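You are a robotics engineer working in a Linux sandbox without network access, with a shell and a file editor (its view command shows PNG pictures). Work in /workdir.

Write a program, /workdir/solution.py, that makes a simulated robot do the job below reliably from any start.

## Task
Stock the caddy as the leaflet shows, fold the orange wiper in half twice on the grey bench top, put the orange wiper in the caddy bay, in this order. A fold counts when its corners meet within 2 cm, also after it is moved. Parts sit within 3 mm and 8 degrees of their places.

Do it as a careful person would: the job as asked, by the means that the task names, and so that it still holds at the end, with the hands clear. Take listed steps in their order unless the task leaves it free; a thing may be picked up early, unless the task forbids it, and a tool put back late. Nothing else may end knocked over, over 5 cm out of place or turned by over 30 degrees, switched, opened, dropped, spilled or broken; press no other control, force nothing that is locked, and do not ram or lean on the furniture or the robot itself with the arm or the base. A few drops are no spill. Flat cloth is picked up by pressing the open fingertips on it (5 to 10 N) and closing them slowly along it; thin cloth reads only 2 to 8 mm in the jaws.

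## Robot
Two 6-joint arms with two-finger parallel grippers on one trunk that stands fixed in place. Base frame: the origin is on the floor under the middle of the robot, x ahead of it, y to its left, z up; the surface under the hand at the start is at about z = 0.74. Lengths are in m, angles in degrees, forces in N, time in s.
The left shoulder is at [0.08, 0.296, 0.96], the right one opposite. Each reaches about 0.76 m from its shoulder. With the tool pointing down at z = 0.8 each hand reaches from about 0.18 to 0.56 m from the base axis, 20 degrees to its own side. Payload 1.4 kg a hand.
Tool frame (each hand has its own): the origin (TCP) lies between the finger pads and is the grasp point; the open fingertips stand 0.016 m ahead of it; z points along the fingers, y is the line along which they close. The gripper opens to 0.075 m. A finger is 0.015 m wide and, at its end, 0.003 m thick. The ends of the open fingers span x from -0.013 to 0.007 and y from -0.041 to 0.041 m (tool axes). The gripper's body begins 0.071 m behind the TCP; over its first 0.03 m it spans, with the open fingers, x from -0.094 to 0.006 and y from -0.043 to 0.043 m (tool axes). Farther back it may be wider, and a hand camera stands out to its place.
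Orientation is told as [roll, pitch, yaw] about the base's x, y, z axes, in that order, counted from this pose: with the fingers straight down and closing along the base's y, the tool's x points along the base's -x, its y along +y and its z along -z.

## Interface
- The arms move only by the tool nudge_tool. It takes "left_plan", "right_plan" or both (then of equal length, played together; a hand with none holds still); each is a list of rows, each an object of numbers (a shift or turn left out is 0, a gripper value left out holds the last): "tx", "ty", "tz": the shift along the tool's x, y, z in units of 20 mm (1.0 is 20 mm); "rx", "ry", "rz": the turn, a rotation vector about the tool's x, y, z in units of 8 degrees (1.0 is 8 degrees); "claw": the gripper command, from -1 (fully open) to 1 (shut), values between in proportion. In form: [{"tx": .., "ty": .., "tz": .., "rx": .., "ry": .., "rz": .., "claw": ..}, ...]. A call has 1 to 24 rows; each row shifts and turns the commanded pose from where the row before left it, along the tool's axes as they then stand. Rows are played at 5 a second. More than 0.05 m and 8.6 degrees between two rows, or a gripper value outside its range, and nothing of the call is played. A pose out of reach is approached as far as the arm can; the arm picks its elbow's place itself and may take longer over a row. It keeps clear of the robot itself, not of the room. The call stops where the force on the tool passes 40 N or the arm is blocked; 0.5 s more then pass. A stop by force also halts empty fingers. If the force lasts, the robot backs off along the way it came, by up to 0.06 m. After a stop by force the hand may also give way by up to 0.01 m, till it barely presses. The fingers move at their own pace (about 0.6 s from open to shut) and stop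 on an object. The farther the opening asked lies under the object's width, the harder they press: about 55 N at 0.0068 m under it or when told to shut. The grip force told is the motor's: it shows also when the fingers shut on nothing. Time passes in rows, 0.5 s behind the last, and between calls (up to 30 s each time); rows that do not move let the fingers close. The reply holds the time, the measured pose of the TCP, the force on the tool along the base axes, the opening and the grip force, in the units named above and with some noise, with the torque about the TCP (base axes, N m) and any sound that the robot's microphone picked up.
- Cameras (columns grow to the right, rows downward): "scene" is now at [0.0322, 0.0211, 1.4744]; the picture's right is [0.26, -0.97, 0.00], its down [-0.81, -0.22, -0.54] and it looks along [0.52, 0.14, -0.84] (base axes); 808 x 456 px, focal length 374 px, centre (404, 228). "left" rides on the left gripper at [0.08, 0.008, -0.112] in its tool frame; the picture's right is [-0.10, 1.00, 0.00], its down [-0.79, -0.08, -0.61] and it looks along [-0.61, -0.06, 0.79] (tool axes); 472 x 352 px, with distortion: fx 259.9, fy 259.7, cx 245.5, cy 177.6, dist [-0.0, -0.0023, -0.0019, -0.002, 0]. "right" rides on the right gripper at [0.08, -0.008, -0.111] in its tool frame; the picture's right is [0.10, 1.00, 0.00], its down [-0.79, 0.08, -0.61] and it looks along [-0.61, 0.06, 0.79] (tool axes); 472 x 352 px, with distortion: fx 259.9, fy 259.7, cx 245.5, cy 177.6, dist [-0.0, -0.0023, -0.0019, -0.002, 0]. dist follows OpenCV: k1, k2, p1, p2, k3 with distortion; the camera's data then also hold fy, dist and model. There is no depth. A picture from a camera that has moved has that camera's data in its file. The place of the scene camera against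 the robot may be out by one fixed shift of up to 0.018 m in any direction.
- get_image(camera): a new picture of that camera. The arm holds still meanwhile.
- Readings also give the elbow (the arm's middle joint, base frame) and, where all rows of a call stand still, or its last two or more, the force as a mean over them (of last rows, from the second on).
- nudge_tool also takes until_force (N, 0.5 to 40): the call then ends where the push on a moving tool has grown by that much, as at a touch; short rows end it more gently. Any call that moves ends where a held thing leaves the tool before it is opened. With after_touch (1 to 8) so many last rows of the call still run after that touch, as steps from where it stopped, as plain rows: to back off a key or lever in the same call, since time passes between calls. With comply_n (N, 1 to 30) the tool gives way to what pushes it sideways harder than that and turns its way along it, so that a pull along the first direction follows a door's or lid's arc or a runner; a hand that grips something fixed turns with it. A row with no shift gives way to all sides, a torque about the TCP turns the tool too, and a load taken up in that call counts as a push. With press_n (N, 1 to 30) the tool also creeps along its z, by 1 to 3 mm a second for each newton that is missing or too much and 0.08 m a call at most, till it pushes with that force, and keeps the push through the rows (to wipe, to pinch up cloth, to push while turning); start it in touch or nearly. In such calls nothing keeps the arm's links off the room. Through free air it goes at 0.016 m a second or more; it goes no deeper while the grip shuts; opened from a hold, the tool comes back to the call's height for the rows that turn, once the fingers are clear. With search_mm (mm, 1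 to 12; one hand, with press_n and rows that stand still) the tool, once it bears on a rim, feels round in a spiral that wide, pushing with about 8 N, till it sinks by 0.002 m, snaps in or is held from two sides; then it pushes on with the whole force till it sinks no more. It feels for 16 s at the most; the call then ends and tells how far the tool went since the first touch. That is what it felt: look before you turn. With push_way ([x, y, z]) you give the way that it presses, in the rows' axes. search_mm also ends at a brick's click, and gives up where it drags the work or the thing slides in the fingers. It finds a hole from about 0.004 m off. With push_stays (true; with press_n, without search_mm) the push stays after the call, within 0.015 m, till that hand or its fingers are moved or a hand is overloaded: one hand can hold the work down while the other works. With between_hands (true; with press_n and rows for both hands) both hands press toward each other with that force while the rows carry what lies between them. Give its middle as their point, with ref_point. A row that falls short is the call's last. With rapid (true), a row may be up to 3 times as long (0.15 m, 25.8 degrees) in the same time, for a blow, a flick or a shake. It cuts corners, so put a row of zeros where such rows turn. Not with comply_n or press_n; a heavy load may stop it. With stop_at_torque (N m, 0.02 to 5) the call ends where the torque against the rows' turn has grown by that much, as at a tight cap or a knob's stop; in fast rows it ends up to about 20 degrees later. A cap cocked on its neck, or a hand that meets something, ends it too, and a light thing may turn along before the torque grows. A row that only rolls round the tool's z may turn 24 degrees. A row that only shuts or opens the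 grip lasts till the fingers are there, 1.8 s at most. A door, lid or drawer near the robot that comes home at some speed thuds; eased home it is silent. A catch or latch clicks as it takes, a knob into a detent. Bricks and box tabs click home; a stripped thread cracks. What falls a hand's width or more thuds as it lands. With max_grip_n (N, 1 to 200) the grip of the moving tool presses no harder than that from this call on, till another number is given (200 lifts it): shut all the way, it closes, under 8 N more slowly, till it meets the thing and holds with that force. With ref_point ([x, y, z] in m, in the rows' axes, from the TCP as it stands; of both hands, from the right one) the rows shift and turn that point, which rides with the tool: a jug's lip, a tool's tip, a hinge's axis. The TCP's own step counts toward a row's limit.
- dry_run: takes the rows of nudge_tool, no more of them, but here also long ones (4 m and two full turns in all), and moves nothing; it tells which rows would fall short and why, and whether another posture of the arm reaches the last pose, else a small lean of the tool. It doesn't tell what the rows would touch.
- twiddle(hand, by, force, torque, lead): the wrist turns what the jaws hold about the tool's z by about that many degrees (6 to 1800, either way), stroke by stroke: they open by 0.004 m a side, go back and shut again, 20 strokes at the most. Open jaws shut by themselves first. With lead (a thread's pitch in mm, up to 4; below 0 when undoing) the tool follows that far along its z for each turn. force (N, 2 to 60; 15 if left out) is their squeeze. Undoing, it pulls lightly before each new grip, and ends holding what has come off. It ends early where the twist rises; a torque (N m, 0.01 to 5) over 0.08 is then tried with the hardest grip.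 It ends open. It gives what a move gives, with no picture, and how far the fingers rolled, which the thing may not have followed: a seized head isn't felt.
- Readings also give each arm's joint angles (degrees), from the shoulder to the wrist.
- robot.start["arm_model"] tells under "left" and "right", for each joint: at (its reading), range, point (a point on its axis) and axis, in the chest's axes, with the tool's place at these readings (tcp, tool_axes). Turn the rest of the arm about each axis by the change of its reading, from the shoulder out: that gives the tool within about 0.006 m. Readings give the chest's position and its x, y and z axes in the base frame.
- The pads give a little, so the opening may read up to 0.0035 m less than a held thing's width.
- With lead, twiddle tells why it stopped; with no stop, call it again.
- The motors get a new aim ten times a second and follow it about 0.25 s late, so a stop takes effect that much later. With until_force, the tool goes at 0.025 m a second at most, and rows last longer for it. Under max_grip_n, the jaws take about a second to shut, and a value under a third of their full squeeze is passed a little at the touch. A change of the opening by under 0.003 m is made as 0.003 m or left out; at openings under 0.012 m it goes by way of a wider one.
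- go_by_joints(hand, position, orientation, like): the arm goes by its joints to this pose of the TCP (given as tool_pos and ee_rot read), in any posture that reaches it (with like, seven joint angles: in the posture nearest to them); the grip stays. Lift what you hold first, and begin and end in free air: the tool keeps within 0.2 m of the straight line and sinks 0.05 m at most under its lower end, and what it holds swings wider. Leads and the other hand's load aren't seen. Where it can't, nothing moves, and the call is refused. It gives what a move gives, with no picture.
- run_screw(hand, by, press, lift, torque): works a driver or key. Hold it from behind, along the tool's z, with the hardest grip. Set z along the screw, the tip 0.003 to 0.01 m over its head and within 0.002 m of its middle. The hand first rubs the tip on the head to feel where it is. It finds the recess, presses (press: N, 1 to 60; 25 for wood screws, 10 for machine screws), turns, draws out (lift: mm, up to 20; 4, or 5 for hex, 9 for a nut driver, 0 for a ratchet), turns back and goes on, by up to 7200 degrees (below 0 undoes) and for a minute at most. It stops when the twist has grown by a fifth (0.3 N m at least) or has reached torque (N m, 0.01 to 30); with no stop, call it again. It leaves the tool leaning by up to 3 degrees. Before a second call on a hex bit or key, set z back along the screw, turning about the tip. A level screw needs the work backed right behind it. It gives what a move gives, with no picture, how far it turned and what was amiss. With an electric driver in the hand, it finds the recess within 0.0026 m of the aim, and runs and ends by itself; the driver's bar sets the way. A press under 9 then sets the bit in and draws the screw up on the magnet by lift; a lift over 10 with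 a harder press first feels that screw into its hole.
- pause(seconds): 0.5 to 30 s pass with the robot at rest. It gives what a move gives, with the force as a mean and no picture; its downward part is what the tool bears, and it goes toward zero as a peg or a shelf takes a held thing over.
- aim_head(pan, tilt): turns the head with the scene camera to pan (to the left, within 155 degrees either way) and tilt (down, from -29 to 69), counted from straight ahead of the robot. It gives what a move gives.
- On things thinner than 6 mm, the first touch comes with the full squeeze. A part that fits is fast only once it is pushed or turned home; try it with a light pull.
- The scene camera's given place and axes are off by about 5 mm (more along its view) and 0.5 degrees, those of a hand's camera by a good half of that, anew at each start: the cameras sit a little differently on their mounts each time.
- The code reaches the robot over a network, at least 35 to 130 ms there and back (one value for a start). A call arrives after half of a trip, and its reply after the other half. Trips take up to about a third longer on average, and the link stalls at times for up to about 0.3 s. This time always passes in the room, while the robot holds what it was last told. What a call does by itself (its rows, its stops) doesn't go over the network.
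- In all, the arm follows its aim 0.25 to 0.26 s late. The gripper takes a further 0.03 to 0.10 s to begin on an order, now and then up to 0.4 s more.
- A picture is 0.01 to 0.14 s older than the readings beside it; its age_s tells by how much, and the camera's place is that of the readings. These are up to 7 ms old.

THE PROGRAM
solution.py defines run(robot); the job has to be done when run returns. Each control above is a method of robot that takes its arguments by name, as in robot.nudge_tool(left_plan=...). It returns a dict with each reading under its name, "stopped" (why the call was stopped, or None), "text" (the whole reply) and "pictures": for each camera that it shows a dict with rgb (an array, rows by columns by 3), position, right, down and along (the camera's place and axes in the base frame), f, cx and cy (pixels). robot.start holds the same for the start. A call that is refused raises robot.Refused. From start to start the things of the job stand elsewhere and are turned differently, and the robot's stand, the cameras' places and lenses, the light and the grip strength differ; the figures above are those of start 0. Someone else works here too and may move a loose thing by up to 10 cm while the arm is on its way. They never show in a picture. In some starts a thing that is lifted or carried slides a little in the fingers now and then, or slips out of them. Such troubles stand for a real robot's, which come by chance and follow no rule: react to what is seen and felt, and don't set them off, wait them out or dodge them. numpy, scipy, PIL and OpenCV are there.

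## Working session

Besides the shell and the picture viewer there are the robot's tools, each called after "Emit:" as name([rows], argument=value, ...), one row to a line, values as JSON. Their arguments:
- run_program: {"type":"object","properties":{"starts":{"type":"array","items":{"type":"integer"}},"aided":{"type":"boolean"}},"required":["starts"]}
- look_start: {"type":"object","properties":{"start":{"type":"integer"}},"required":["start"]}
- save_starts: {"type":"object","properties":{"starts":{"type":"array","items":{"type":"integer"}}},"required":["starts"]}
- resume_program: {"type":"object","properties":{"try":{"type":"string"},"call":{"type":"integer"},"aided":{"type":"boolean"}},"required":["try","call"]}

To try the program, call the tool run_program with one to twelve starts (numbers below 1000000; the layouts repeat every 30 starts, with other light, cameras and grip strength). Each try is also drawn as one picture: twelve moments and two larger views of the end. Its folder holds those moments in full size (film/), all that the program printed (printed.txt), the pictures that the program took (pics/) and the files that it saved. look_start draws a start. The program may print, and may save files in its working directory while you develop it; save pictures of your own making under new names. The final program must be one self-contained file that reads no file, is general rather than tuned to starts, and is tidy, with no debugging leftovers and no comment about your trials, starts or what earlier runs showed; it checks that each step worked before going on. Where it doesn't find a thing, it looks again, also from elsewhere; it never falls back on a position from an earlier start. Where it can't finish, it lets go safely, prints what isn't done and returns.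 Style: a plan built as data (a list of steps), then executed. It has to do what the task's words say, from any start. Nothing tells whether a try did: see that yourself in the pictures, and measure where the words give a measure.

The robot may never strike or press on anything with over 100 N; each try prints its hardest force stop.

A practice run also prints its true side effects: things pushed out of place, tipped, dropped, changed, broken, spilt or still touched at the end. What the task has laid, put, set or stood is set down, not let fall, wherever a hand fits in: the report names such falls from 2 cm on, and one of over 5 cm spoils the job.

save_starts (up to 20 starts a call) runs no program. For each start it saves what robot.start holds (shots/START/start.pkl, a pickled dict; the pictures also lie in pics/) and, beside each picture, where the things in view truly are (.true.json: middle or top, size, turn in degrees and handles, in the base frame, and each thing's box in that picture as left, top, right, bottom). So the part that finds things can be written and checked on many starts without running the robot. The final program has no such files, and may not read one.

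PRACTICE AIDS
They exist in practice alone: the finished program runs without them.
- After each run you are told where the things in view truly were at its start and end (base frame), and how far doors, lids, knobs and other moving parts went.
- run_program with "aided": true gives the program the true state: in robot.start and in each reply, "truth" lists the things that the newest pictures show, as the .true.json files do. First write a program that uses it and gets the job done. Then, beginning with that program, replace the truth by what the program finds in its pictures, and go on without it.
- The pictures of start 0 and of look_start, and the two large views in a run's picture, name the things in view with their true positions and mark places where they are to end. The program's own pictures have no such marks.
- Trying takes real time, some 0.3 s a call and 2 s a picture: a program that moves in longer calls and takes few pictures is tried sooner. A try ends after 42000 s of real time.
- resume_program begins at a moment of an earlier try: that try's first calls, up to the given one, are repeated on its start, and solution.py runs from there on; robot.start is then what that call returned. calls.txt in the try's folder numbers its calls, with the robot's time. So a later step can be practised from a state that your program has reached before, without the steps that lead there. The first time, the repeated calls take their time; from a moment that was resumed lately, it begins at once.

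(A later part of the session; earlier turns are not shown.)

View /workdir/view/v.png

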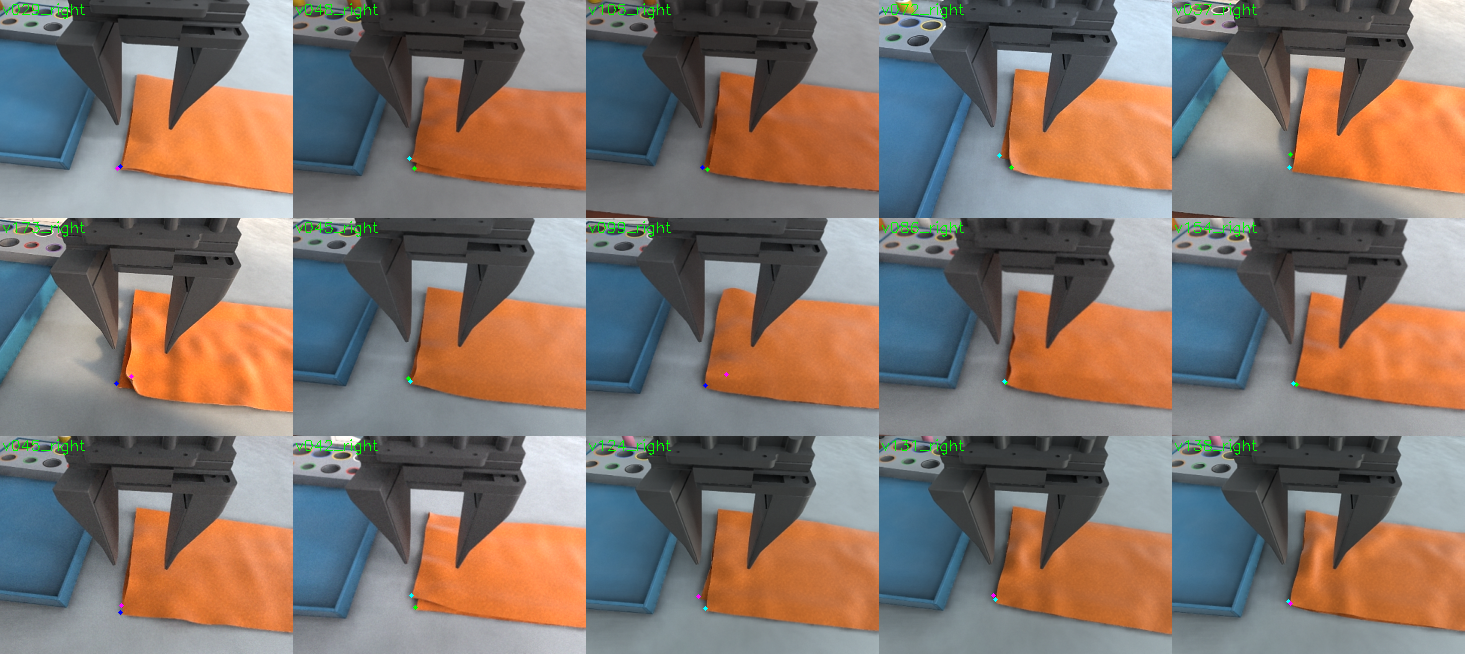

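```bash
cd /workdir/dev; python3 full.py 4 0.75 211_start10:31,32,33,34 211_start2:50,51,52,53,107,108,109,110 211_start6:101,102,103,104 211_start5:175,176,177,178
```

```text
(no output)
```

View /workdir/view/v.png

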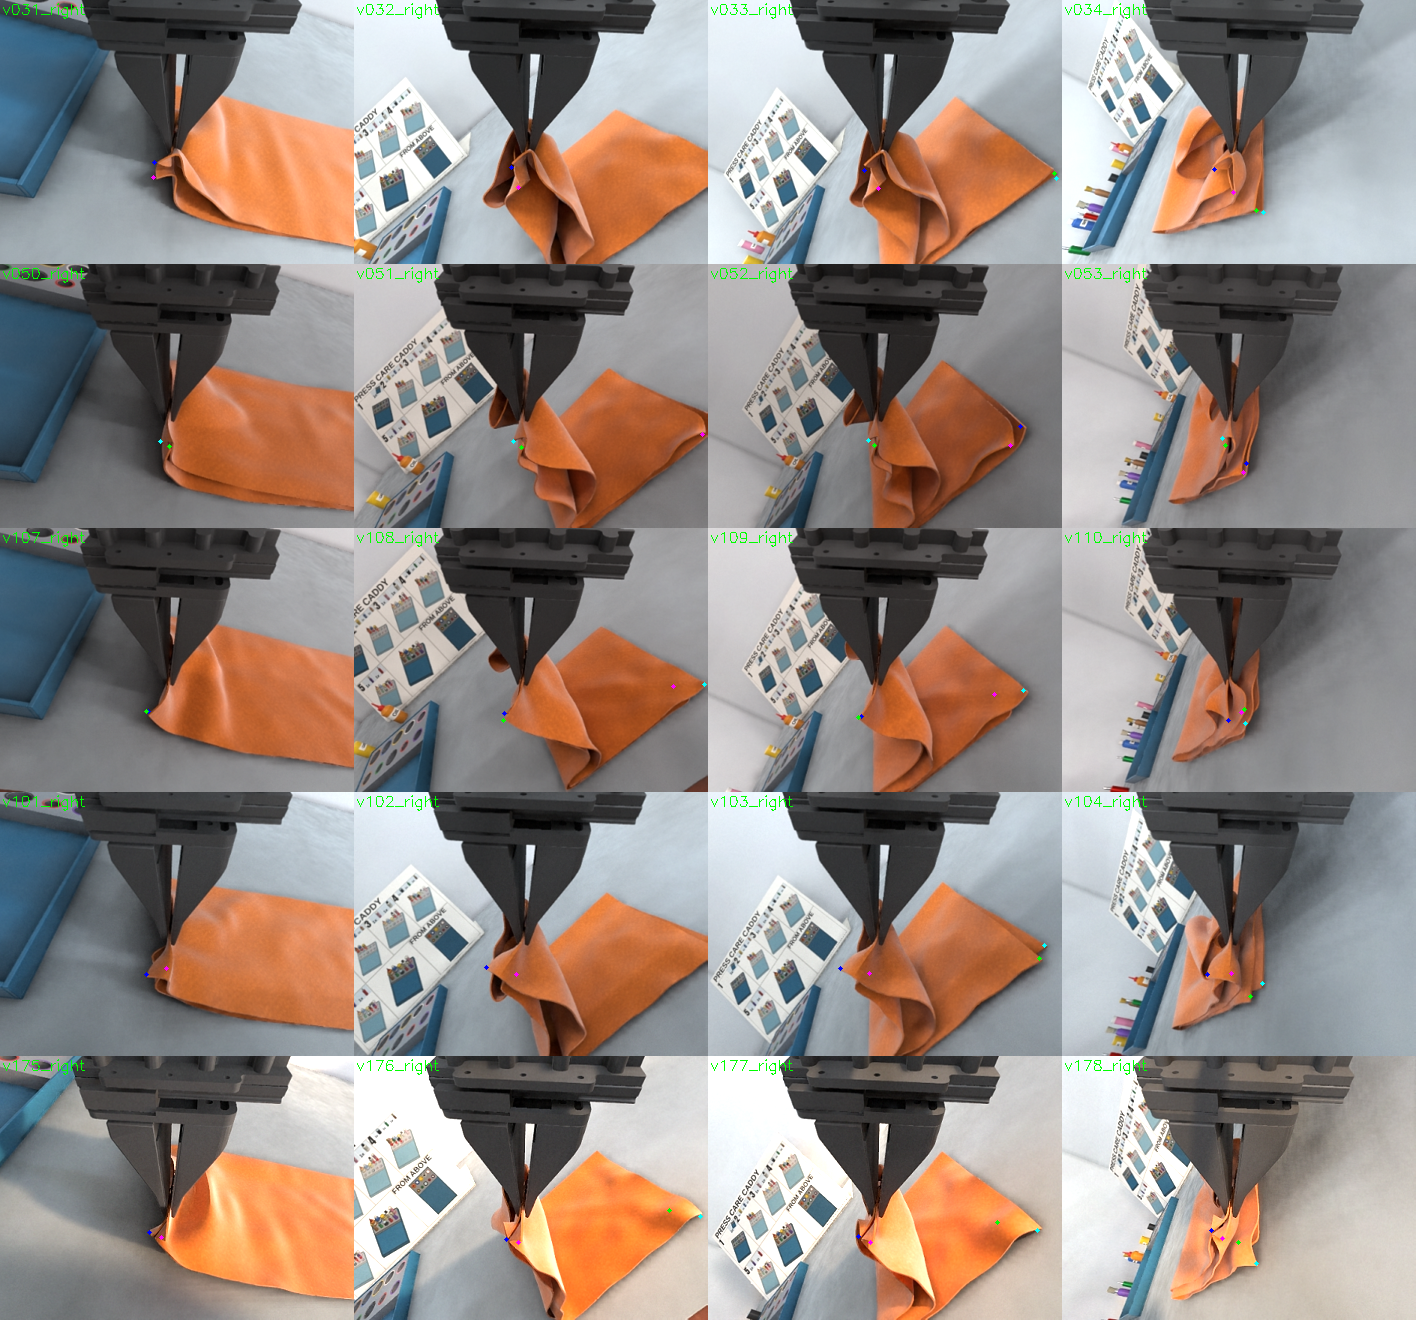

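```bash
cd /workdir; for r in 198 199 200 201 202 203; do echo == $r; grep -a "want" runs/${r}_start0/log.txt | cut -c1-170 | head -8; done; grep -la " want " runs/*/log.txt
```

```text
== 198
== 199
[828s c14 t514.4] ST  l want (-3,30) tip (-4,24) held (-3,25,-2) free (-2,27,-2) (1,15,0)
[828s c14 t514.4] ST  r want (-52,24) tip (-52,23) held (-53,25,-2) free (-53,28,1) (-27,23,0)
[855s c23 t524.0] ST  l want (6,10) tip (6,8) held (5,7,0) free (5,8,0) (6,6,0)
[855s c23 t524.0] ST  r want (-20,13) tip (-20,12) held (-20,12,1) free (-20,12,-2) (-14,12,0)
[882s c32 t534.5] ST  l want (7,14) tip (7,11) held (6,10,2) free (7,10,2) (0,0,0)
[882s c32 t534.5] ST  r want (-14,21) tip (-12,20) held (-10,22,6) free (-11,15,0) (-10,14,-2)
[1007s c70 t590.8] ST  l want (0,0) tip (0,-0) held (0,1,0) free (0,0,0) (0,0,0)
[1158s c103 t642.8] ST  l want (0,0) tip (-0,0) held (0,0,0) free (0,0,0) (1,4,0) (0,-3,0) (0,-1,0)
== 200
== 201
== 202
== 203
runs/190_start0/log.txt
runs/199_start0/log.txt
```

```bash
cd /workdir/dev; cat > f6.py <<'EOF'
import sys,re,glob,numpy as np
from lib import *
import lib; lib.dbg=lambda *a:None
for pat in sys.argv[1:]:
 for R in sorted(glob.glob(f'../runs/{pat}_*')):
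    st=None
    for l in open(R+'/log.txt'):
        m=re.match(r'\[\d+s c(\d+) t([\d.]+)\] (.*)',l)
        if not m: continue
        x=m[3]
        k=re.match(r'# (\w+) ([\d.]+) view (\d+)',x)
        if k: view=int(k[3]); area=float(k[2])
        if x.startswith('RESULT'): go=x.split()[1]
        if x.startswith('wiper flat'):
            c=np.array(eval(re.search(r'\[\[.*?\]\]',x)[0])); order_corners(c); c=c[lib._D.ids]; st=(view,area,go,c)
        if x.startswith('ST fold1') and st:
            v,a,g,c=st; st=None; P={}
            for n in (v+1,v+2):
                w=load_view(glob.glob(f'{R}/v{n:03d}_*.pkl')[0]); P[w.cam]=tip_of(w.tool)
            d=lambda p,q:round(1e3*np.linalg.norm((p-q)[:2]))
            print(R[8:].replace('_start',':'),v,g[0],round(a/.0009),'L near/far',d(P['left'],c[2]),d(P['left'],c[3]),' R',d(P['right'],c[1]),d(P['right'],c[0]),x[9:])
EOF
python3 f6.py 211 197
```

```text
211:0 28 d 94 L near/far 142 153  R 111 156 L (9,0,3) R (2,7,17)
211:0 76 u 89 L near/far 142 130  R 140 150 L (-8,-15,3) R (9,-7,15)
211:10 15 u 92 L near/far 148 144  R 151 130 L (0,-8,2) R (-2,0,7)
211:11 42 d 88 L near/far 105 147  R 104 139 L (-3,-21,2) R (36,-23,0)
211:11 110 d 88 L near/far 123 150  R 109 153 L (-9,-7,6) R (20,22,0)
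211:2 34 d 90 L near/far 120 148  R 141 143 L (9,2,6) R (0,12,-5)
211:2 91 u 92 L near/far 145 138  R 149 96 L (-6,-9,-2) R (-13,-14,5)
211:22 31 d 90 L near/far 116 147  R 117 155 L (-5,-9,-5) R (22,-9,4)
211:22 58 d 91 L near/far 123 149  R 131 149 L (-4,-18,22) R (-3,-2,0)
211:22 112 d 93 L near/far 129 153  R 133 154 L (-7,-31,15) R (11,-14,8)
211:22 170 d 93 L near/far 121 157  R 123 150 L (26,-3,-5) R (31,8,1)
211:4 67 d 87 L near/far 94 148  R 118 143 L (-1,-22,4) R (24,-24,-18)
211:5 23 u 91 L near/far 142 152  R 147 138 L (-14,0,-5) R (-3,1,6)
211:5 125 d 91 L near/far 92 145  R 138 152 L (-7,-23,3) R (28,-22,3)
211:5 159 u 87 L near/far 128 146  R 149 106 L (7,-23,11) R (-10,-9,-11)
211:6 31 d 90 L near/far 115 150  R 123 149 L (-4,-4,0) R (4,7,2)
211:6 85 u 92 L near/far 143 147  R 145 145 L (-13,15,-4) R (-6,4,4)
211:8 72 d 96 L near/far 136 152  R 146 129 L (0,-8,8) R (1,2,14)
211:8 140 u 95 L near/far 145 147  R 146 145 L (-4,5,5) R (-4,1,0)
211:9 31 u 89 L near/far 149 123  R 149 104 L (-7,-3,0) R (-3,3,0)
197:0 81 t 87 L near/far 122 67  R 131 155 L (-3,-30,2) R (46,-24,4)
197:0 157 u 88 L near/far 128 151  R 134 122 L (34,-4,2) R (28,-4,16)
197:1 169 d 88 L near/far 90 152  R 114 164 L (22,5,-9) R (29,5,5)
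197:2 89 d 82 L near/far 88 158  R 110 154 L (36,7,5) R (34,14,1)
197:2 182 t 80 L near/far 130 50  R 131 79 L (-27,4,9) R (30,1,18)
197:22 94 u 90 L near/far 130 159  R 128 157 L (26,-3,-2) R (26,2,17)
197:22 180 u 90 L near/far 120 157  R 132 160 L (38,-5,4) R (28,3,2)
197:25 180 d 87 L near/far 112 159  R 122 147 L (30,-16,10) R (20,-15,-1)
197:26 87 u 91 L near/far 131 154  R 130 151 L (23,-3,5) R (30,0,0)
197:26 170 u 88 L near/far 125 149  R 125 130 L (15,2,-1) R (22,22,2)
197:3 96 u 91 L near/far 125 162  R 130 153 L (38,-3,-1) R (30,0,3)
197:3 145 u 91 L near/far 129 160  R 132 149 L (28,-7,-6) R (28,-7,5)
197:4 125 d 95 L near/far 126 157  R 128 155 L (13,14,-17) R (39,20,17)
197:4 182 d 87 L near/far 96 165  R 103 149 L (51,-17,22) R (22,3,0)
197:5 109 u 90 L near/far 113 162  R 124 151 L (35,-20,3) R (9,-22,-21)Traceback (most recent call last):
  File "/workdir/dev/f6.py", line 21, in <module>
    print(R[8:].replace('_start',':'),v,g[0],round(a/.0009),'L near/far',d(P['left'],c[2]),d(P['left'],c[3]),' R',d(P['right'],c[1]),d(P['right'],c[0]),x[9:])
                                                                                                                    ~^^^^^^^^^
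KeyError: 'right'
```

```bash
cd /workdir/dev; python3 tv.py 7 0.2 210 211_11:42,110 211_22:31,112,170 211_4:67 211_5:125 211_0:28 211_2:34 211_22:58 211_6:31 211_8:72 211_0:76 211_5:159 $(for r in 3 9 2 6 4 26 8 0; do echo -n "211_$r:"; grep -a "\] # spread 0.07[5-9]\|\] # spread 0.08" ../runs/211_start$r/log.txt | awk '{print $NF}' | uniq | grep -vx "28\|76\|34\|91\|31\|85\|67\|72\|140" | tr '\n' ',' | sed 's/,$/ /'; done)
```

```text
(no output)
```

View /workdir/view/v.png

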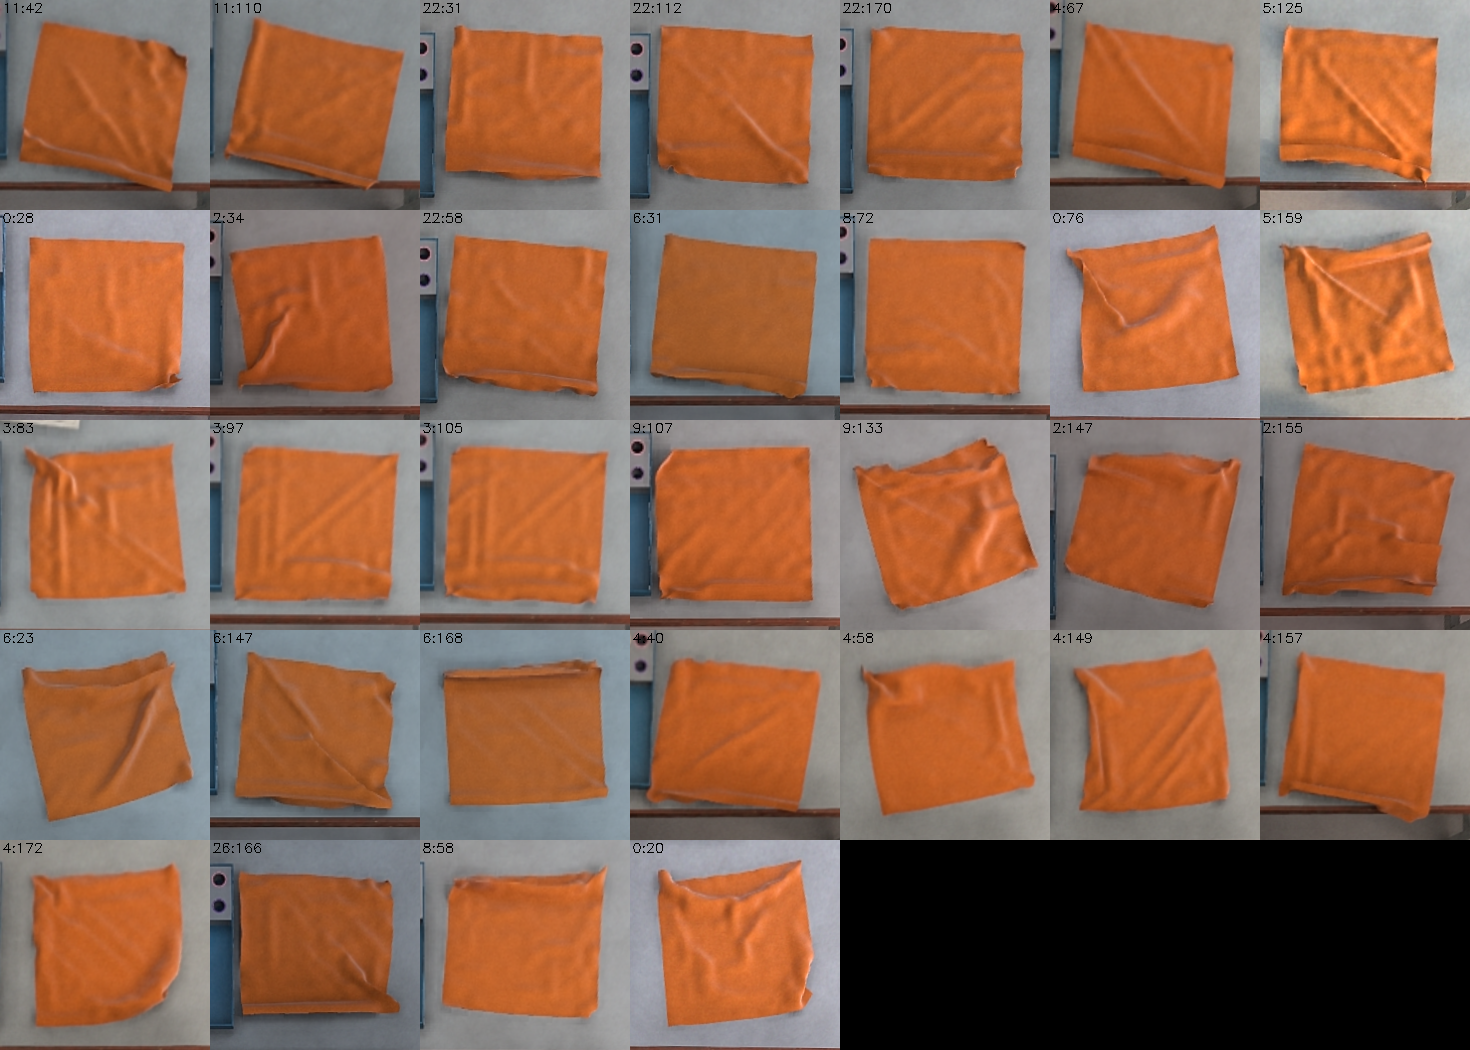

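```bash
cd /workdir/dev; cat > f7.py <<'EOF'
import sys,re,glob,numpy as np
from lib import *
import lib; lib.dbg=lambda *a:None
for pat in sys.argv[1:]:
 for R in sorted(glob.glob(f'../runs/{pat}_*')):
    st=None
    for l in open(R+'/log.txt'):
        m=re.match(r'\[\d+s c(\d+) t([\d.]+)\] (.*)',l)
        if not m: continue
        x=m[3]
        k=re.match(r'# (\w+) ([\d.]+) view (\d+)',x)
        if k: view=int(k[3]); area=float(k[2])
        if x.startswith('RESULT'): go=x.split()[1]
        if x.startswith('wiper flat'):
            c=np.array(eval(re.search(r'\[\[.*?\]\]',x)[0])); order_corners(c); c=c[lib._D.ids]; st=(view,area,go,c)
        if x.startswith('wiper hanging') and st: h=np.array(eval(re.search(r'\[\[.*?\]\]',x)[0]))[lib._D.ids]; call=int(m[1])
        if x.startswith('ST fold1') and st:
            v,a,g,c=st; st=None; P={}; O={};Hd={}
            for n in (v+1,v+2):
                w=load_view(glob.glob(f'{R}/v{n:03d}_*.pkl')[0]); P[w.cam]=tip_of(w.tool); O[w.cam]=w.opening; Hd[w.cam]=heading_of(w.tool[:3,1])
            d=lambda p,q:round(1e3*np.linalg.norm((p-q)[:2]))
            print(R[17:],v,g[0],'pinch L',d(P['left'],c[2]),d(P['left'],c[3]),'R',d(P['right'],c[1]),d(P['right'],c[0]),'drop L',*np.round(1e3*(WIPER_Z+.165-h[[2,3],2])).astype(int),'R',*np.round(1e3*(WIPER_Z+.165-h[[1,0],2])).astype(int),'dy',*np.round(1e3*(h[[2,1],1]-h[[3,0],1])).astype(int),'o',O['left'],O['right'],'hd',round(Hd['left']),round(Hd['right']),'hem',round(heading_of(c[0]-c[3] if g[0]=='d' else c[1]-c[2])+90),x[9:])
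EOF
python3 f7.py 211; for a in 3:83 3:97 3:105 9:107 9:133 2:147 6:23 6:147 6:168 4:40 4:58 4:149 4:157 26:166 8:58 0:20; do r=${a%:*}; n=${a#*:}; echo $a $(grep -a -A6 "view $n\$" ../runs/211_start$r/log.txt | sed '/RESULT/,$d' | grep -a "# spread 0\|hem \|chosen" | sed 's/^[^]]*\]//'); done
```

```text
0 28 d pinch L 142 153 R 111 156 drop L 118 136 R 118 123 dy 4 5 o 0.0022 0.0018 hd -2 -2 hem -1 L (9,0,3) R (2,7,17)
0 76 u pinch L 142 130 R 140 150 drop L 131 131 R 112 131 dy -9 -16 o 0.0025 0.0022 hd 6 6 hem 6 L (-8,-15,3) R (9,-7,15)
10 15 u pinch L 148 144 R 151 130 drop L 132 132 R 130 133 dy -9 -1 o 0.002 0.0022 hd 4 5 hem 5 L (0,-8,2) R (-2,0,7)
11 42 d pinch L 105 147 R 104 139 drop L 132 130 R 105 130 dy -18 -35 o 0.0024 0.002 hd -15 0 hem -16 L (-3,-21,2) R (36,-23,0)
11 110 d pinch L 123 150 R 109 153 drop L 138 138 R 113 137 dy -6 18 o 0.0022 0.002 hd -13 -12 hem -12 L (-9,-7,6) R (20,22,0)
2 34 d pinch L 120 148 R 141 143 drop L 116 135 R 125 131 dy 7 12 o 0.0023 0.0022 hd 7 7 hem 5 L (9,2,6) R (0,12,-5)
2 91 u pinch L 145 138 R 149 96 drop L 131 134 R 133 122 dy -10 -13 o 0.002 0.0022 hd 7 7 hem 6 L (-6,-9,-2) R (-13,-14,5)
22 31 d pinch L 116 147 R 117 155 drop L 134 136 R 107 134 dy -5 -8 o 0.0023 0.0068 hd -5 -5 hem -3 L (-5,-9,-5) R (22,-9,4)
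22 58 d pinch L 123 149 R 131 149 drop L 137 137 R 131 133 dy -8 -3 o 0.0023 0.0023 hd -7 -7 hem -6 L (-4,-18,22) R (-3,-2,0)
22 112 d pinch L 129 153 R 133 154 drop L 129 136 R 100 127 dy -26 -17 o 0.0023 0.0023 hd -4 -4 hem -4 L (-7,-31,15) R (11,-14,8)
22 170 d pinch L 121 157 R 123 150 drop L 119 148 R 110 145 dy 0 7 o 0.0023 0.0023 hd -2 -2 hem -3 L (26,-3,-5) R (31,8,1)
4 67 d pinch L 94 148 R 118 143 drop L 128 136 R 108 134 dy -19 -23 o 0.0022 0.0018 hd -9 -10 hem -10 L (-1,-22,4) R (24,-24,-18)
5 23 u pinch L 142 152 R 147 138 drop L 139 136 R 136 135 dy -1 1 o 0.0021 0.0024 hd 5 5 hem 5 L (-14,0,-5) R (-3,1,6)
5 125 d pinch L 92 145 R 138 152 drop L 130 133 R 111 142 dy -8 -25 o 0.0024 0.0021 hd -3 -5 hem -2 L (-7,-23,3) R (28,-22,3)
5 159 u pinch L 128 146 R 149 106 drop L 119 131 R 131 121 dy -21 -10 o 0.0021 0.0021 hd 10 10 hem 7 L (7,-23,11) R (-10,-9,-11)
6 31 d pinch L 115 150 R 123 149 drop L 135 136 R 128 134 dy 1 7 o 0.0022 0.0022 hd -8 -7 hem -7 L (-4,-4,0) R (4,7,2)
6 85 u pinch L 143 147 R 145 145 drop L 120 127 R 137 137 dy 19 4 o 0.0021 0.0022 hd 9 9 hem 8 L (-13,15,-4) R (-6,4,4)
8 72 d pinch L 136 152 R 146 129 drop L 129 132 R 128 116 dy -7 -2 o 0.0021 0.0021 hd -1 -1 hem -5 L (0,-8,8) R (1,2,14)
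8 140 u pinch L 145 147 R 146 145 drop L 129 130 R 128 130 dy 10 0 o 0.0023 0.0021 hd 9 9 hem 8 L (-4,5,5) R (-4,1,0)
9 31 u pinch L 149 123 R 149 104 drop L 139 137 R 135 133 dy -1 4 o 0.0022 0.0022 hd 5 5 hem 4 L (-7,-3,0) R (-3,3,0)
3:83 # spread 0.0794 view 83
3:97 # spread 0.0853 view 97
3:105 # spread 0.0856 view 105
9:107 # spread 0.0862 view 107 hem True [0.033 0.001 0.004 0.023] 1.01
9:133 # spread 0.0777 view 133
2:147 # spread 0.0777 view 147
6:23 # spread 0.0767 view 23
6:147 # spread 0.0763 view 147
6:168 # spread 0.0779 view 168
4:40 # spread 0.0803 view 40 hem False [0.002 0.008 0.002 0.014] 0.94 chosen 0.3 [(-50, 0, array([ 0.5035, -0.2946]))] chosen 0.3 [(-51, 0, array([ 0.5006, -0.2926]))]
4:58 # spread 0.0775 view 58
4:149 # spread 0.0763 view 149
4:157 # spread 0.0779 view 157
26:166 # spread 0.0762 view 166
8:58 # spread 0.078 view 58
0:20 # spread 0.0792 view 20 hem False [0.016 0.001 0.002 0.025] 0.93
```

```bash
cd /workdir/dev; python3 st2.py 211 reopen | cut -c1-200; python3 full.py 5 0.62 211_start0:92,93,94,95,96 211_start11:58,59,60,61,62 211_start22:47,48,49,50,51 211_start5:141,142,143,144,145
```

```text
0 look L (-14,-17,0) R (11,-12,10) | o0.0022, 0.004 | hang L (22,77,186) R (-7,-5,17)
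11 look L (-6,-19,0) R (36,-19,1) | o0.0024, 0.0032 | hang L (59,45,175) R (14,-6,2)
22 look L (-12,-12,-5) R (18,-12,2) | o0.0023, 0.0023 | hang L (-2,-35,203) R (-17,29,214)
22 look L (-13,-30,12) R (11,-18,5) | o0.0023, 0.0034 | hang L (64,33,179) R (5,-4,-10)
4 look L (-4,-20,3) R (21,-21,-14) | o0.0022, 0.0042 | hang L (50,40,181) R (18,-5,-21)
5 look L (-7,-21,1) R (26,-20,1) | o0.0021, 0.0024 | hang L (55,48,183) R (18,-6,-17)
```

View /workdir/view/v.png

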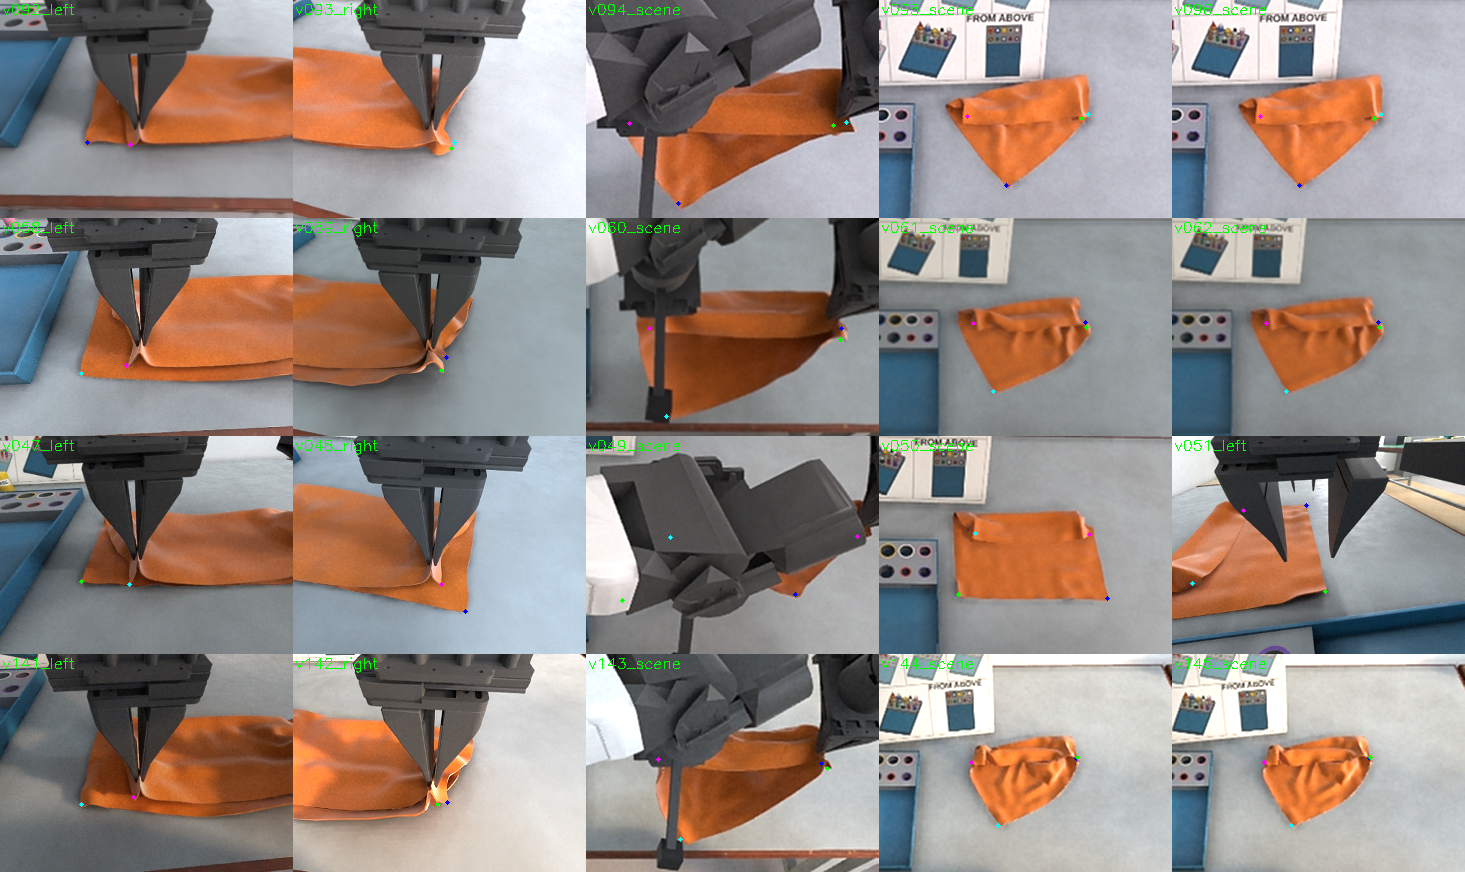

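```bash
cd /workdir/dev; cp -r src src_bak211; cat > e.py <<'EOF'
from ed import *
sub(W,'''and the tip of the outline that lies farthest from it.''','''and the outline's tips toward either edge.''')
between(W,'    top = places[cloth]',None,'''    tips = [(offsets[cloth] @ shares).argmin() for shares in ([1, 0.4], [0.4, 1])]
    return places[cloth][[scores[cloth].argmax(), *tips]]


''')
EOF
python3 e.py; tail -c 300 src/60_wiper.py; head -3 src/62_handling.py; python3 build.py; cat > pl.py <<'EOF'
import sys,re,glob,numpy as np,pickle,cv2
from lib import *
import lib; lib.dbg=lambda *a:None
ims=[]
for pat in sys.argv[2:]:
 for f in sorted(glob.glob(f'../runs/{pat}_*/s*_plies.pkl')):
    d=pickle.load(open(f,'rb')); R=f.rsplit('/',1)[0]
    if not re.fullmatch(sys.argv[1],d['tag']): continue
    hem=Hem(d['hem']); o=Outline(load_view(glob.glob(f"{R}/v{d['scene']:03d}_*.pkl")[0]))
    for h,n in d['views'].items():
        two=len(d['views'])==2; k=h if two else 'right'; v=load_view(glob.glob(f'{R}/v{n:03d}_*.pkl')[0]); P=ply_corners(v,hem.corners[k],hem.ways(k)); c=d['all']
        c=np.zeros((2,3)) if c is None else c[[3,2]] if two and h=='left' else c[:2] if two else c
        ch=Chart(hem.corners[k][:2]-[0.035,0.04 if k=='right' else 0.07],hem.corners[k][:2]+[0.075,0.07 if k=='right' else 0.04],0.11/200); pts=ch.points(hem.corners[k][2])
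        im=np.clip(v.sample(v.project(pts))*1.1,0,255).astype(np.uint8)[::-1,::-1,::-1].copy(); im=cv2.resize(im,(200,200))
        px=lambda p:tuple((199-(p[:2]-pts[0,0,:2])/ch.cell)[::-1].astype(int).tolist())
        for p,col in zip(c,[(255,0,0),(0,255,0),(255,255,0),(255,0,255)]): cv2.circle(im,px(v.on_plane(v.project(p),hem.corners[k][2])),2,col,-1)
        for j,p in enumerate(P): cv2.circle(im,px(p),6,(0,0,0) if j else (255,255,255),1)
        cv2.putText(im,f"{R[17:]}:{n} {d['tag']}",(2,12),0,0.42,(0,0,0)); cv2.putText(im,f"s{1e3*pdist(P).max():.0f} m{1e3*o.misfit(HALF_SIDE,HALF_SIDE*(1+two)):.0f} t{1e3*pdist(c[:,:2]).max():.0f}/{1e3*pdist(c).max():.0f}",(2,28),0,0.45,(0,0,0)); ims.append(im)
while len(ims)%7: ims.append(ims[0]*0)
cv2.imwrite('../view/v.png',np.vstack([np.hstack(ims[i:i+7]) for i in range(0,len(ims),7)]))
EOF
python3 pl.py 'iron2|bay' 211
```

```text
0.02 * (turned(depth) - 1)
        scores += turned(best_runs(np.select([turned(hidden), turned(depth) > 3.5, turned(depth) > 0], [0, within, on_rim], -1)))
    tips = [(offsets[cloth] @ shares).argmin() for shares in ([1, 0.4], [0.4, 1])]
    return places[cloth][[scores[cloth].argmax(), *tips]]


# ---------------------------------------------------------------- handling the wiper

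PLEAT_OPENING = 0.040
```

View /workdir/view/v.png

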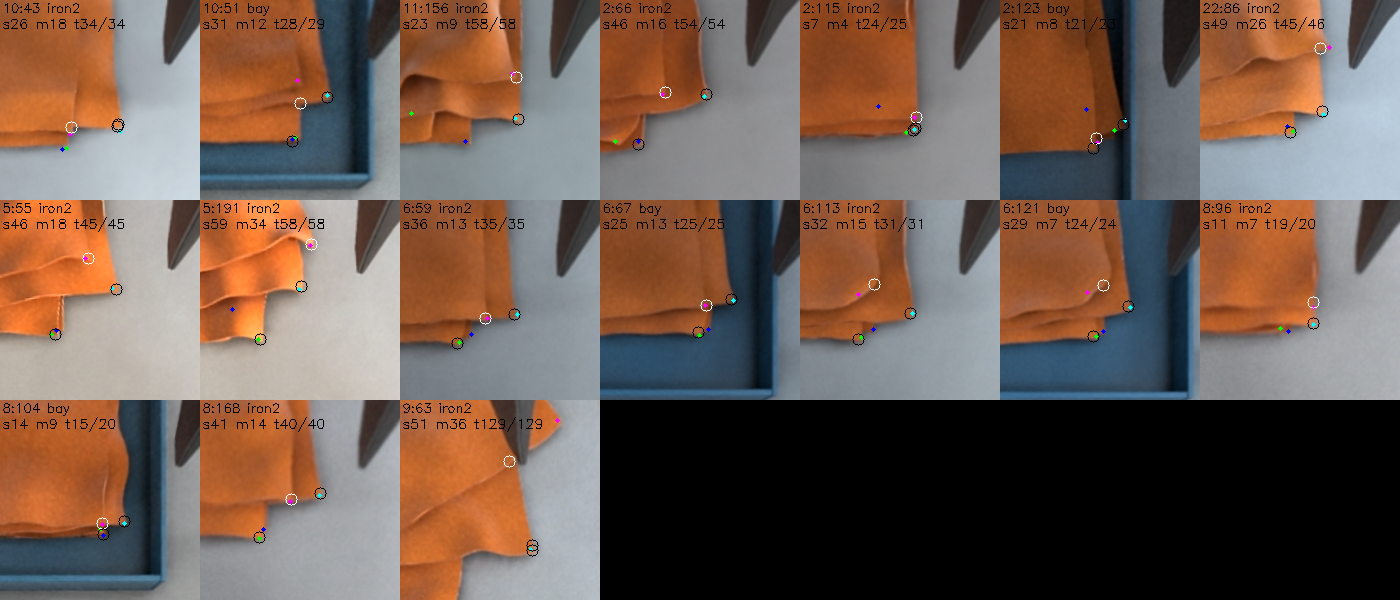

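```bash
cd /workdir/dev; cat > e.py <<'EOF'
from ed import *
sub('00_head.py','import cdist','import cdist, pdist')
sub(F,'[(0.043, 0.04), (0.025, 0.026), (0.015, 0.014)]','[(0.048, 0.042), (0.035, 0.026), (0.03, 0.014)]')
sub(F,'END_GAP, CREEP = 0.03, 0.004','END_GAP, CREEP = 0.03, 0.007')
sub(F,'(inset + CREEP)','(inset - CREEP)')
between(F,'def corner_pleats(','def corner_strokes(','''def corner_pleats(hem, corner, inset=0.01):
    """Pleats along a hem that take the top ply alone, at an inset from one of its corners."""
    inward, way = hem.ways(corner)
    place = hem.corners[corner] + 0.009 * inward + (inset + CORNER_OPENING / 2) * way
    return [Pinch(place, way, CORNER_OPENING, way * CORNER_OPENING / 2, inward, weight=6.0)]


def stroke_to(end, inward, facing=None, cost=0, rise=0.0012):
    """A pinch that is to be opened, so that its outer fingertip glides to an end."""
    return Pinch(end + STROKE / 2 * inward + 0.001 * UP, -inward, STROKE, inward * STROKE / 2, facing, cost, rise, weight=5.0)


''')
between(F,'def stroke(','def side_edge(','''def work_fingers(rig, room, pinches, first, last):
    """Set fingertips down at one opening and bring them to another: one of them pins the plies while the other moves."""
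    openings = line(first, last, int(abs(last - first) / 0.0055) + 1)
    for holds in in_turns(rig, room, pinches):
        hover_over(rig, room, holds, 0.035, first)
        weights = {hand: hold.pinch.weight for hand, hold in holds.items()}
        misses = touch_down(rig, {hand: hold.pose(first) for hand, hold in holds.items()}, weights)
        pushes = {hand: 3 * np.sign(first - last) * unit(hold.pinch.drift) - weights[hand] * UP for hand, hold in holds.items()}
        rig.press({hand: [shifted(hold.pose(each), misses[hand]) for each in openings] for hand, hold in holds.items()},
                  {hand: [push] * len(openings) for hand, push in pushes.items()}, dict.fromkeys(holds, openings))
        first > last and ([rig.look(hand) for hand in holds], ST(f'drawn {first:.3f} {last:.3f}'))  #dbg
        lift_off(rig, weights, 0.035)
        [rig.look(hand) for hand in holds]; ST(f'ironed v{_D.n-1}')  #dbg


def stroke(rig, room, pinches):
    work_fingers(rig, room, pinches, 0.003, STROKE)


def sight_plies(rig, room, outline):
    """Where the folded cloth's corners lie: the top ply's corner and the outline's tips, from close by."""
    (hem, corners), found = corners_to_mind(room, outline), {}
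    for holds in in_turns(rig, room, {hand: corner_pleats(hem, corner) for hand, corner in corners.items()}):
        hover_over(rig, room, holds, 0.045, FULL_OPENING)
        found |= {hand: ply_corners(rig.look(hand), hem.corners[corners[hand]], hem.ways(corners[hand])) for hand in holds}
    dbg_plies(hem, found, outline)  #dbg
    return found


def draw_up(rig, room, hand, top, ways, shortfalls):
    """Draw the top ply's corner out by its shortfalls along both edges, toward a fingertip that pins the plies under it."""
    inward, shortfall = unit(shortfalls) @ ways, np.linalg.norm(shortfalls)
    opening = shortfall + 0.013 / unit(shortfalls).max()
    place = top + 0.018 * ways.sum(0) - opening / 2 * inward
    work_fingers(rig, room, {hand: [Pinch(place, inward, opening, -inward * opening / 2, rise=0.001, weight=5.5)]},
                 opening, opening - shortfall + 0.004)


def smooth_corners(rig, room, outline):
    """Stroke curls and ripples out of the folded cloth's corners, and draw the top ply out where it falls short."""
    hem, corners = corners_to_mind(room, outline)
    for inset in (0.0, 0.008):
        stroke(rig, room, {hand: corner_strokes(hem, corner, inset) for hand, corner in corners.items()})
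    for _ in range(2):
        drawn = False
        for hand, (top, *others) in sight_plies(rig, room, outline).items():
            ways = hem.ways(corners[hand])
            shortfalls = np.maximum(((top - others) @ ways.T).max(0), 0)
            if 0.012 < np.linalg.norm(shortfalls) < 0.05:
                draw_up(rig, room, hand, top, ways, shortfalls)
                drawn = True
        if not drawn:
            break


def smooth_stack(rig, room, outline):
    """Roll out the far corner if it has lagged behind in the second fold, and smooth the near one."""
    dbg('ST creased', round(outline.creased, 3))  #dbg
    if outline.creased > CREASED:
        far = Hem.near(top_outline(room, outline), 0)
        diagonal = unit(far.ways("left").sum(0))
        for end in (0.08, 0.045, 0.015):
            stroke(rig, room, {"right": [stroke_to(far.corners["left"] + end * diagonal, diagonal, rise=0.004)]})
        outline = look_over(rig, room)
    smooth_corners(rig, room, outline)


def corners_meet(rig, room, outline, within):
    return all(pdist(points).max() < within for points in sight_plies(rig, room, outline).values())


def halves_match(rig, room, outline):
    return corners_meet(rig, room, outline, 0.02) and lies_halved(rig, room, outline, 0.02)


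def quarters_match(rig, room, outline):
    return corners_meet(rig, room, outline, 0.025) and lies_stacked(rig, room, outline, 0.025)


def rests_in_bay(rig, room, outline):
    return quarters_match(rig, room, outline) and lies_in_bay(rig, room, outline)


def reopen(rig, room, outline):
    """Open the cloth that lies folded in half by its top ply."""
    hem = Hem({hand: points[0] for hand, points in sight_plies(rig, room, outline).items()})
    turn_over(rig, room, hem, choose_holds(room, {hand: corner_pleats(hem, hand, 0.032) for hand in SIDE}), sighted=False)


''')
sub('./dbg.py',"{fmt((s[1]-s[0])[:2])}","{fmt((s[1]-s[0])[:2])}{fmt((s[2]-s[0])[:2])}={1e3*pdist(s).max():.0f}")
EOF
python3 e.py; grep -a "RESULT iron1" ../runs/211_start{10,5,6,9}/log.txt; grep -a "^c1[3-5][0-9] .* right" ../runs/211_start0/moves.txt | sed 's/ at .* open/ /' | cut -c1-40 | tr '\n' ';'; sed -n '/def press/,/^    def /p' src/10_arm.py
```

```text
../runs/211_start10/log.txt:[413s c101 t178.8] RESULT iron1 True
../runs/211_start5/log.txt:[657s c132 t250.7] RESULT iron1 True
../runs/211_start5/log.txt:[3286s c529 t952.7] RESULT iron1 False
../runs/211_start5/log.txt:[4024s c646 t1170.5] RESULT iron1 True
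../runs/211_start6/log.txt:[844s c160 t296.9] RESULT iron1 True
../runs/211_start6/log.txt:[2308s c373 t682.7] RESULT iron1 True
../runs/211_start9/log.txt:[971s c167 t321.9] RESULT iron1 True
c130 t252.3 right  0.0025 {} None [];c131 t255.8 right  0.0665 {} None [];c132 t257.5 right  0.0663 {} None [];c135 t259.7 right  0.0035 {} None [];c136 t260.9 right  0.0035 {} None [];c137 t262.5 right  0.0035 {} None [];c138 t266.1 right  0.066 {} None [];c139 t267.8 right  0.0658 {} None [];c142 t273.2 right  0.0658 {} None [];c144 t279.2 right  0.0747 {} None [];c148 t288.9 right  0.0437 {} None [];c150 t290.2 right  0.0437 {} None [];c151 t291.3 right  0.0437 {} None [];c152 t292.9 right  0.0437 {} None [];c153 t295.3 right  0.0135 {} None [];c154 t296.8 right  0.0045 {} None [];c155 t298.4 right  0.0022 {} None [];c158 t302.4 right  0.002 {} None [];    def press(self, ways, forces, openings=None, **options):
        """Take hands through poses in touch with something, one row each, while they press with forces."""
        return self.play({hand: [self.arms[hand].as_read(pose) for pose in way] for hand, way in ways.items()},
                         openings, forces, **options)

    def swing(self, goals, **options):
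```

```bash
cd /workdir/dev; ./X2.sh x10.py 211_start10 101 '[-4,-3,-2,-1]'
```

```text
(no output)
```

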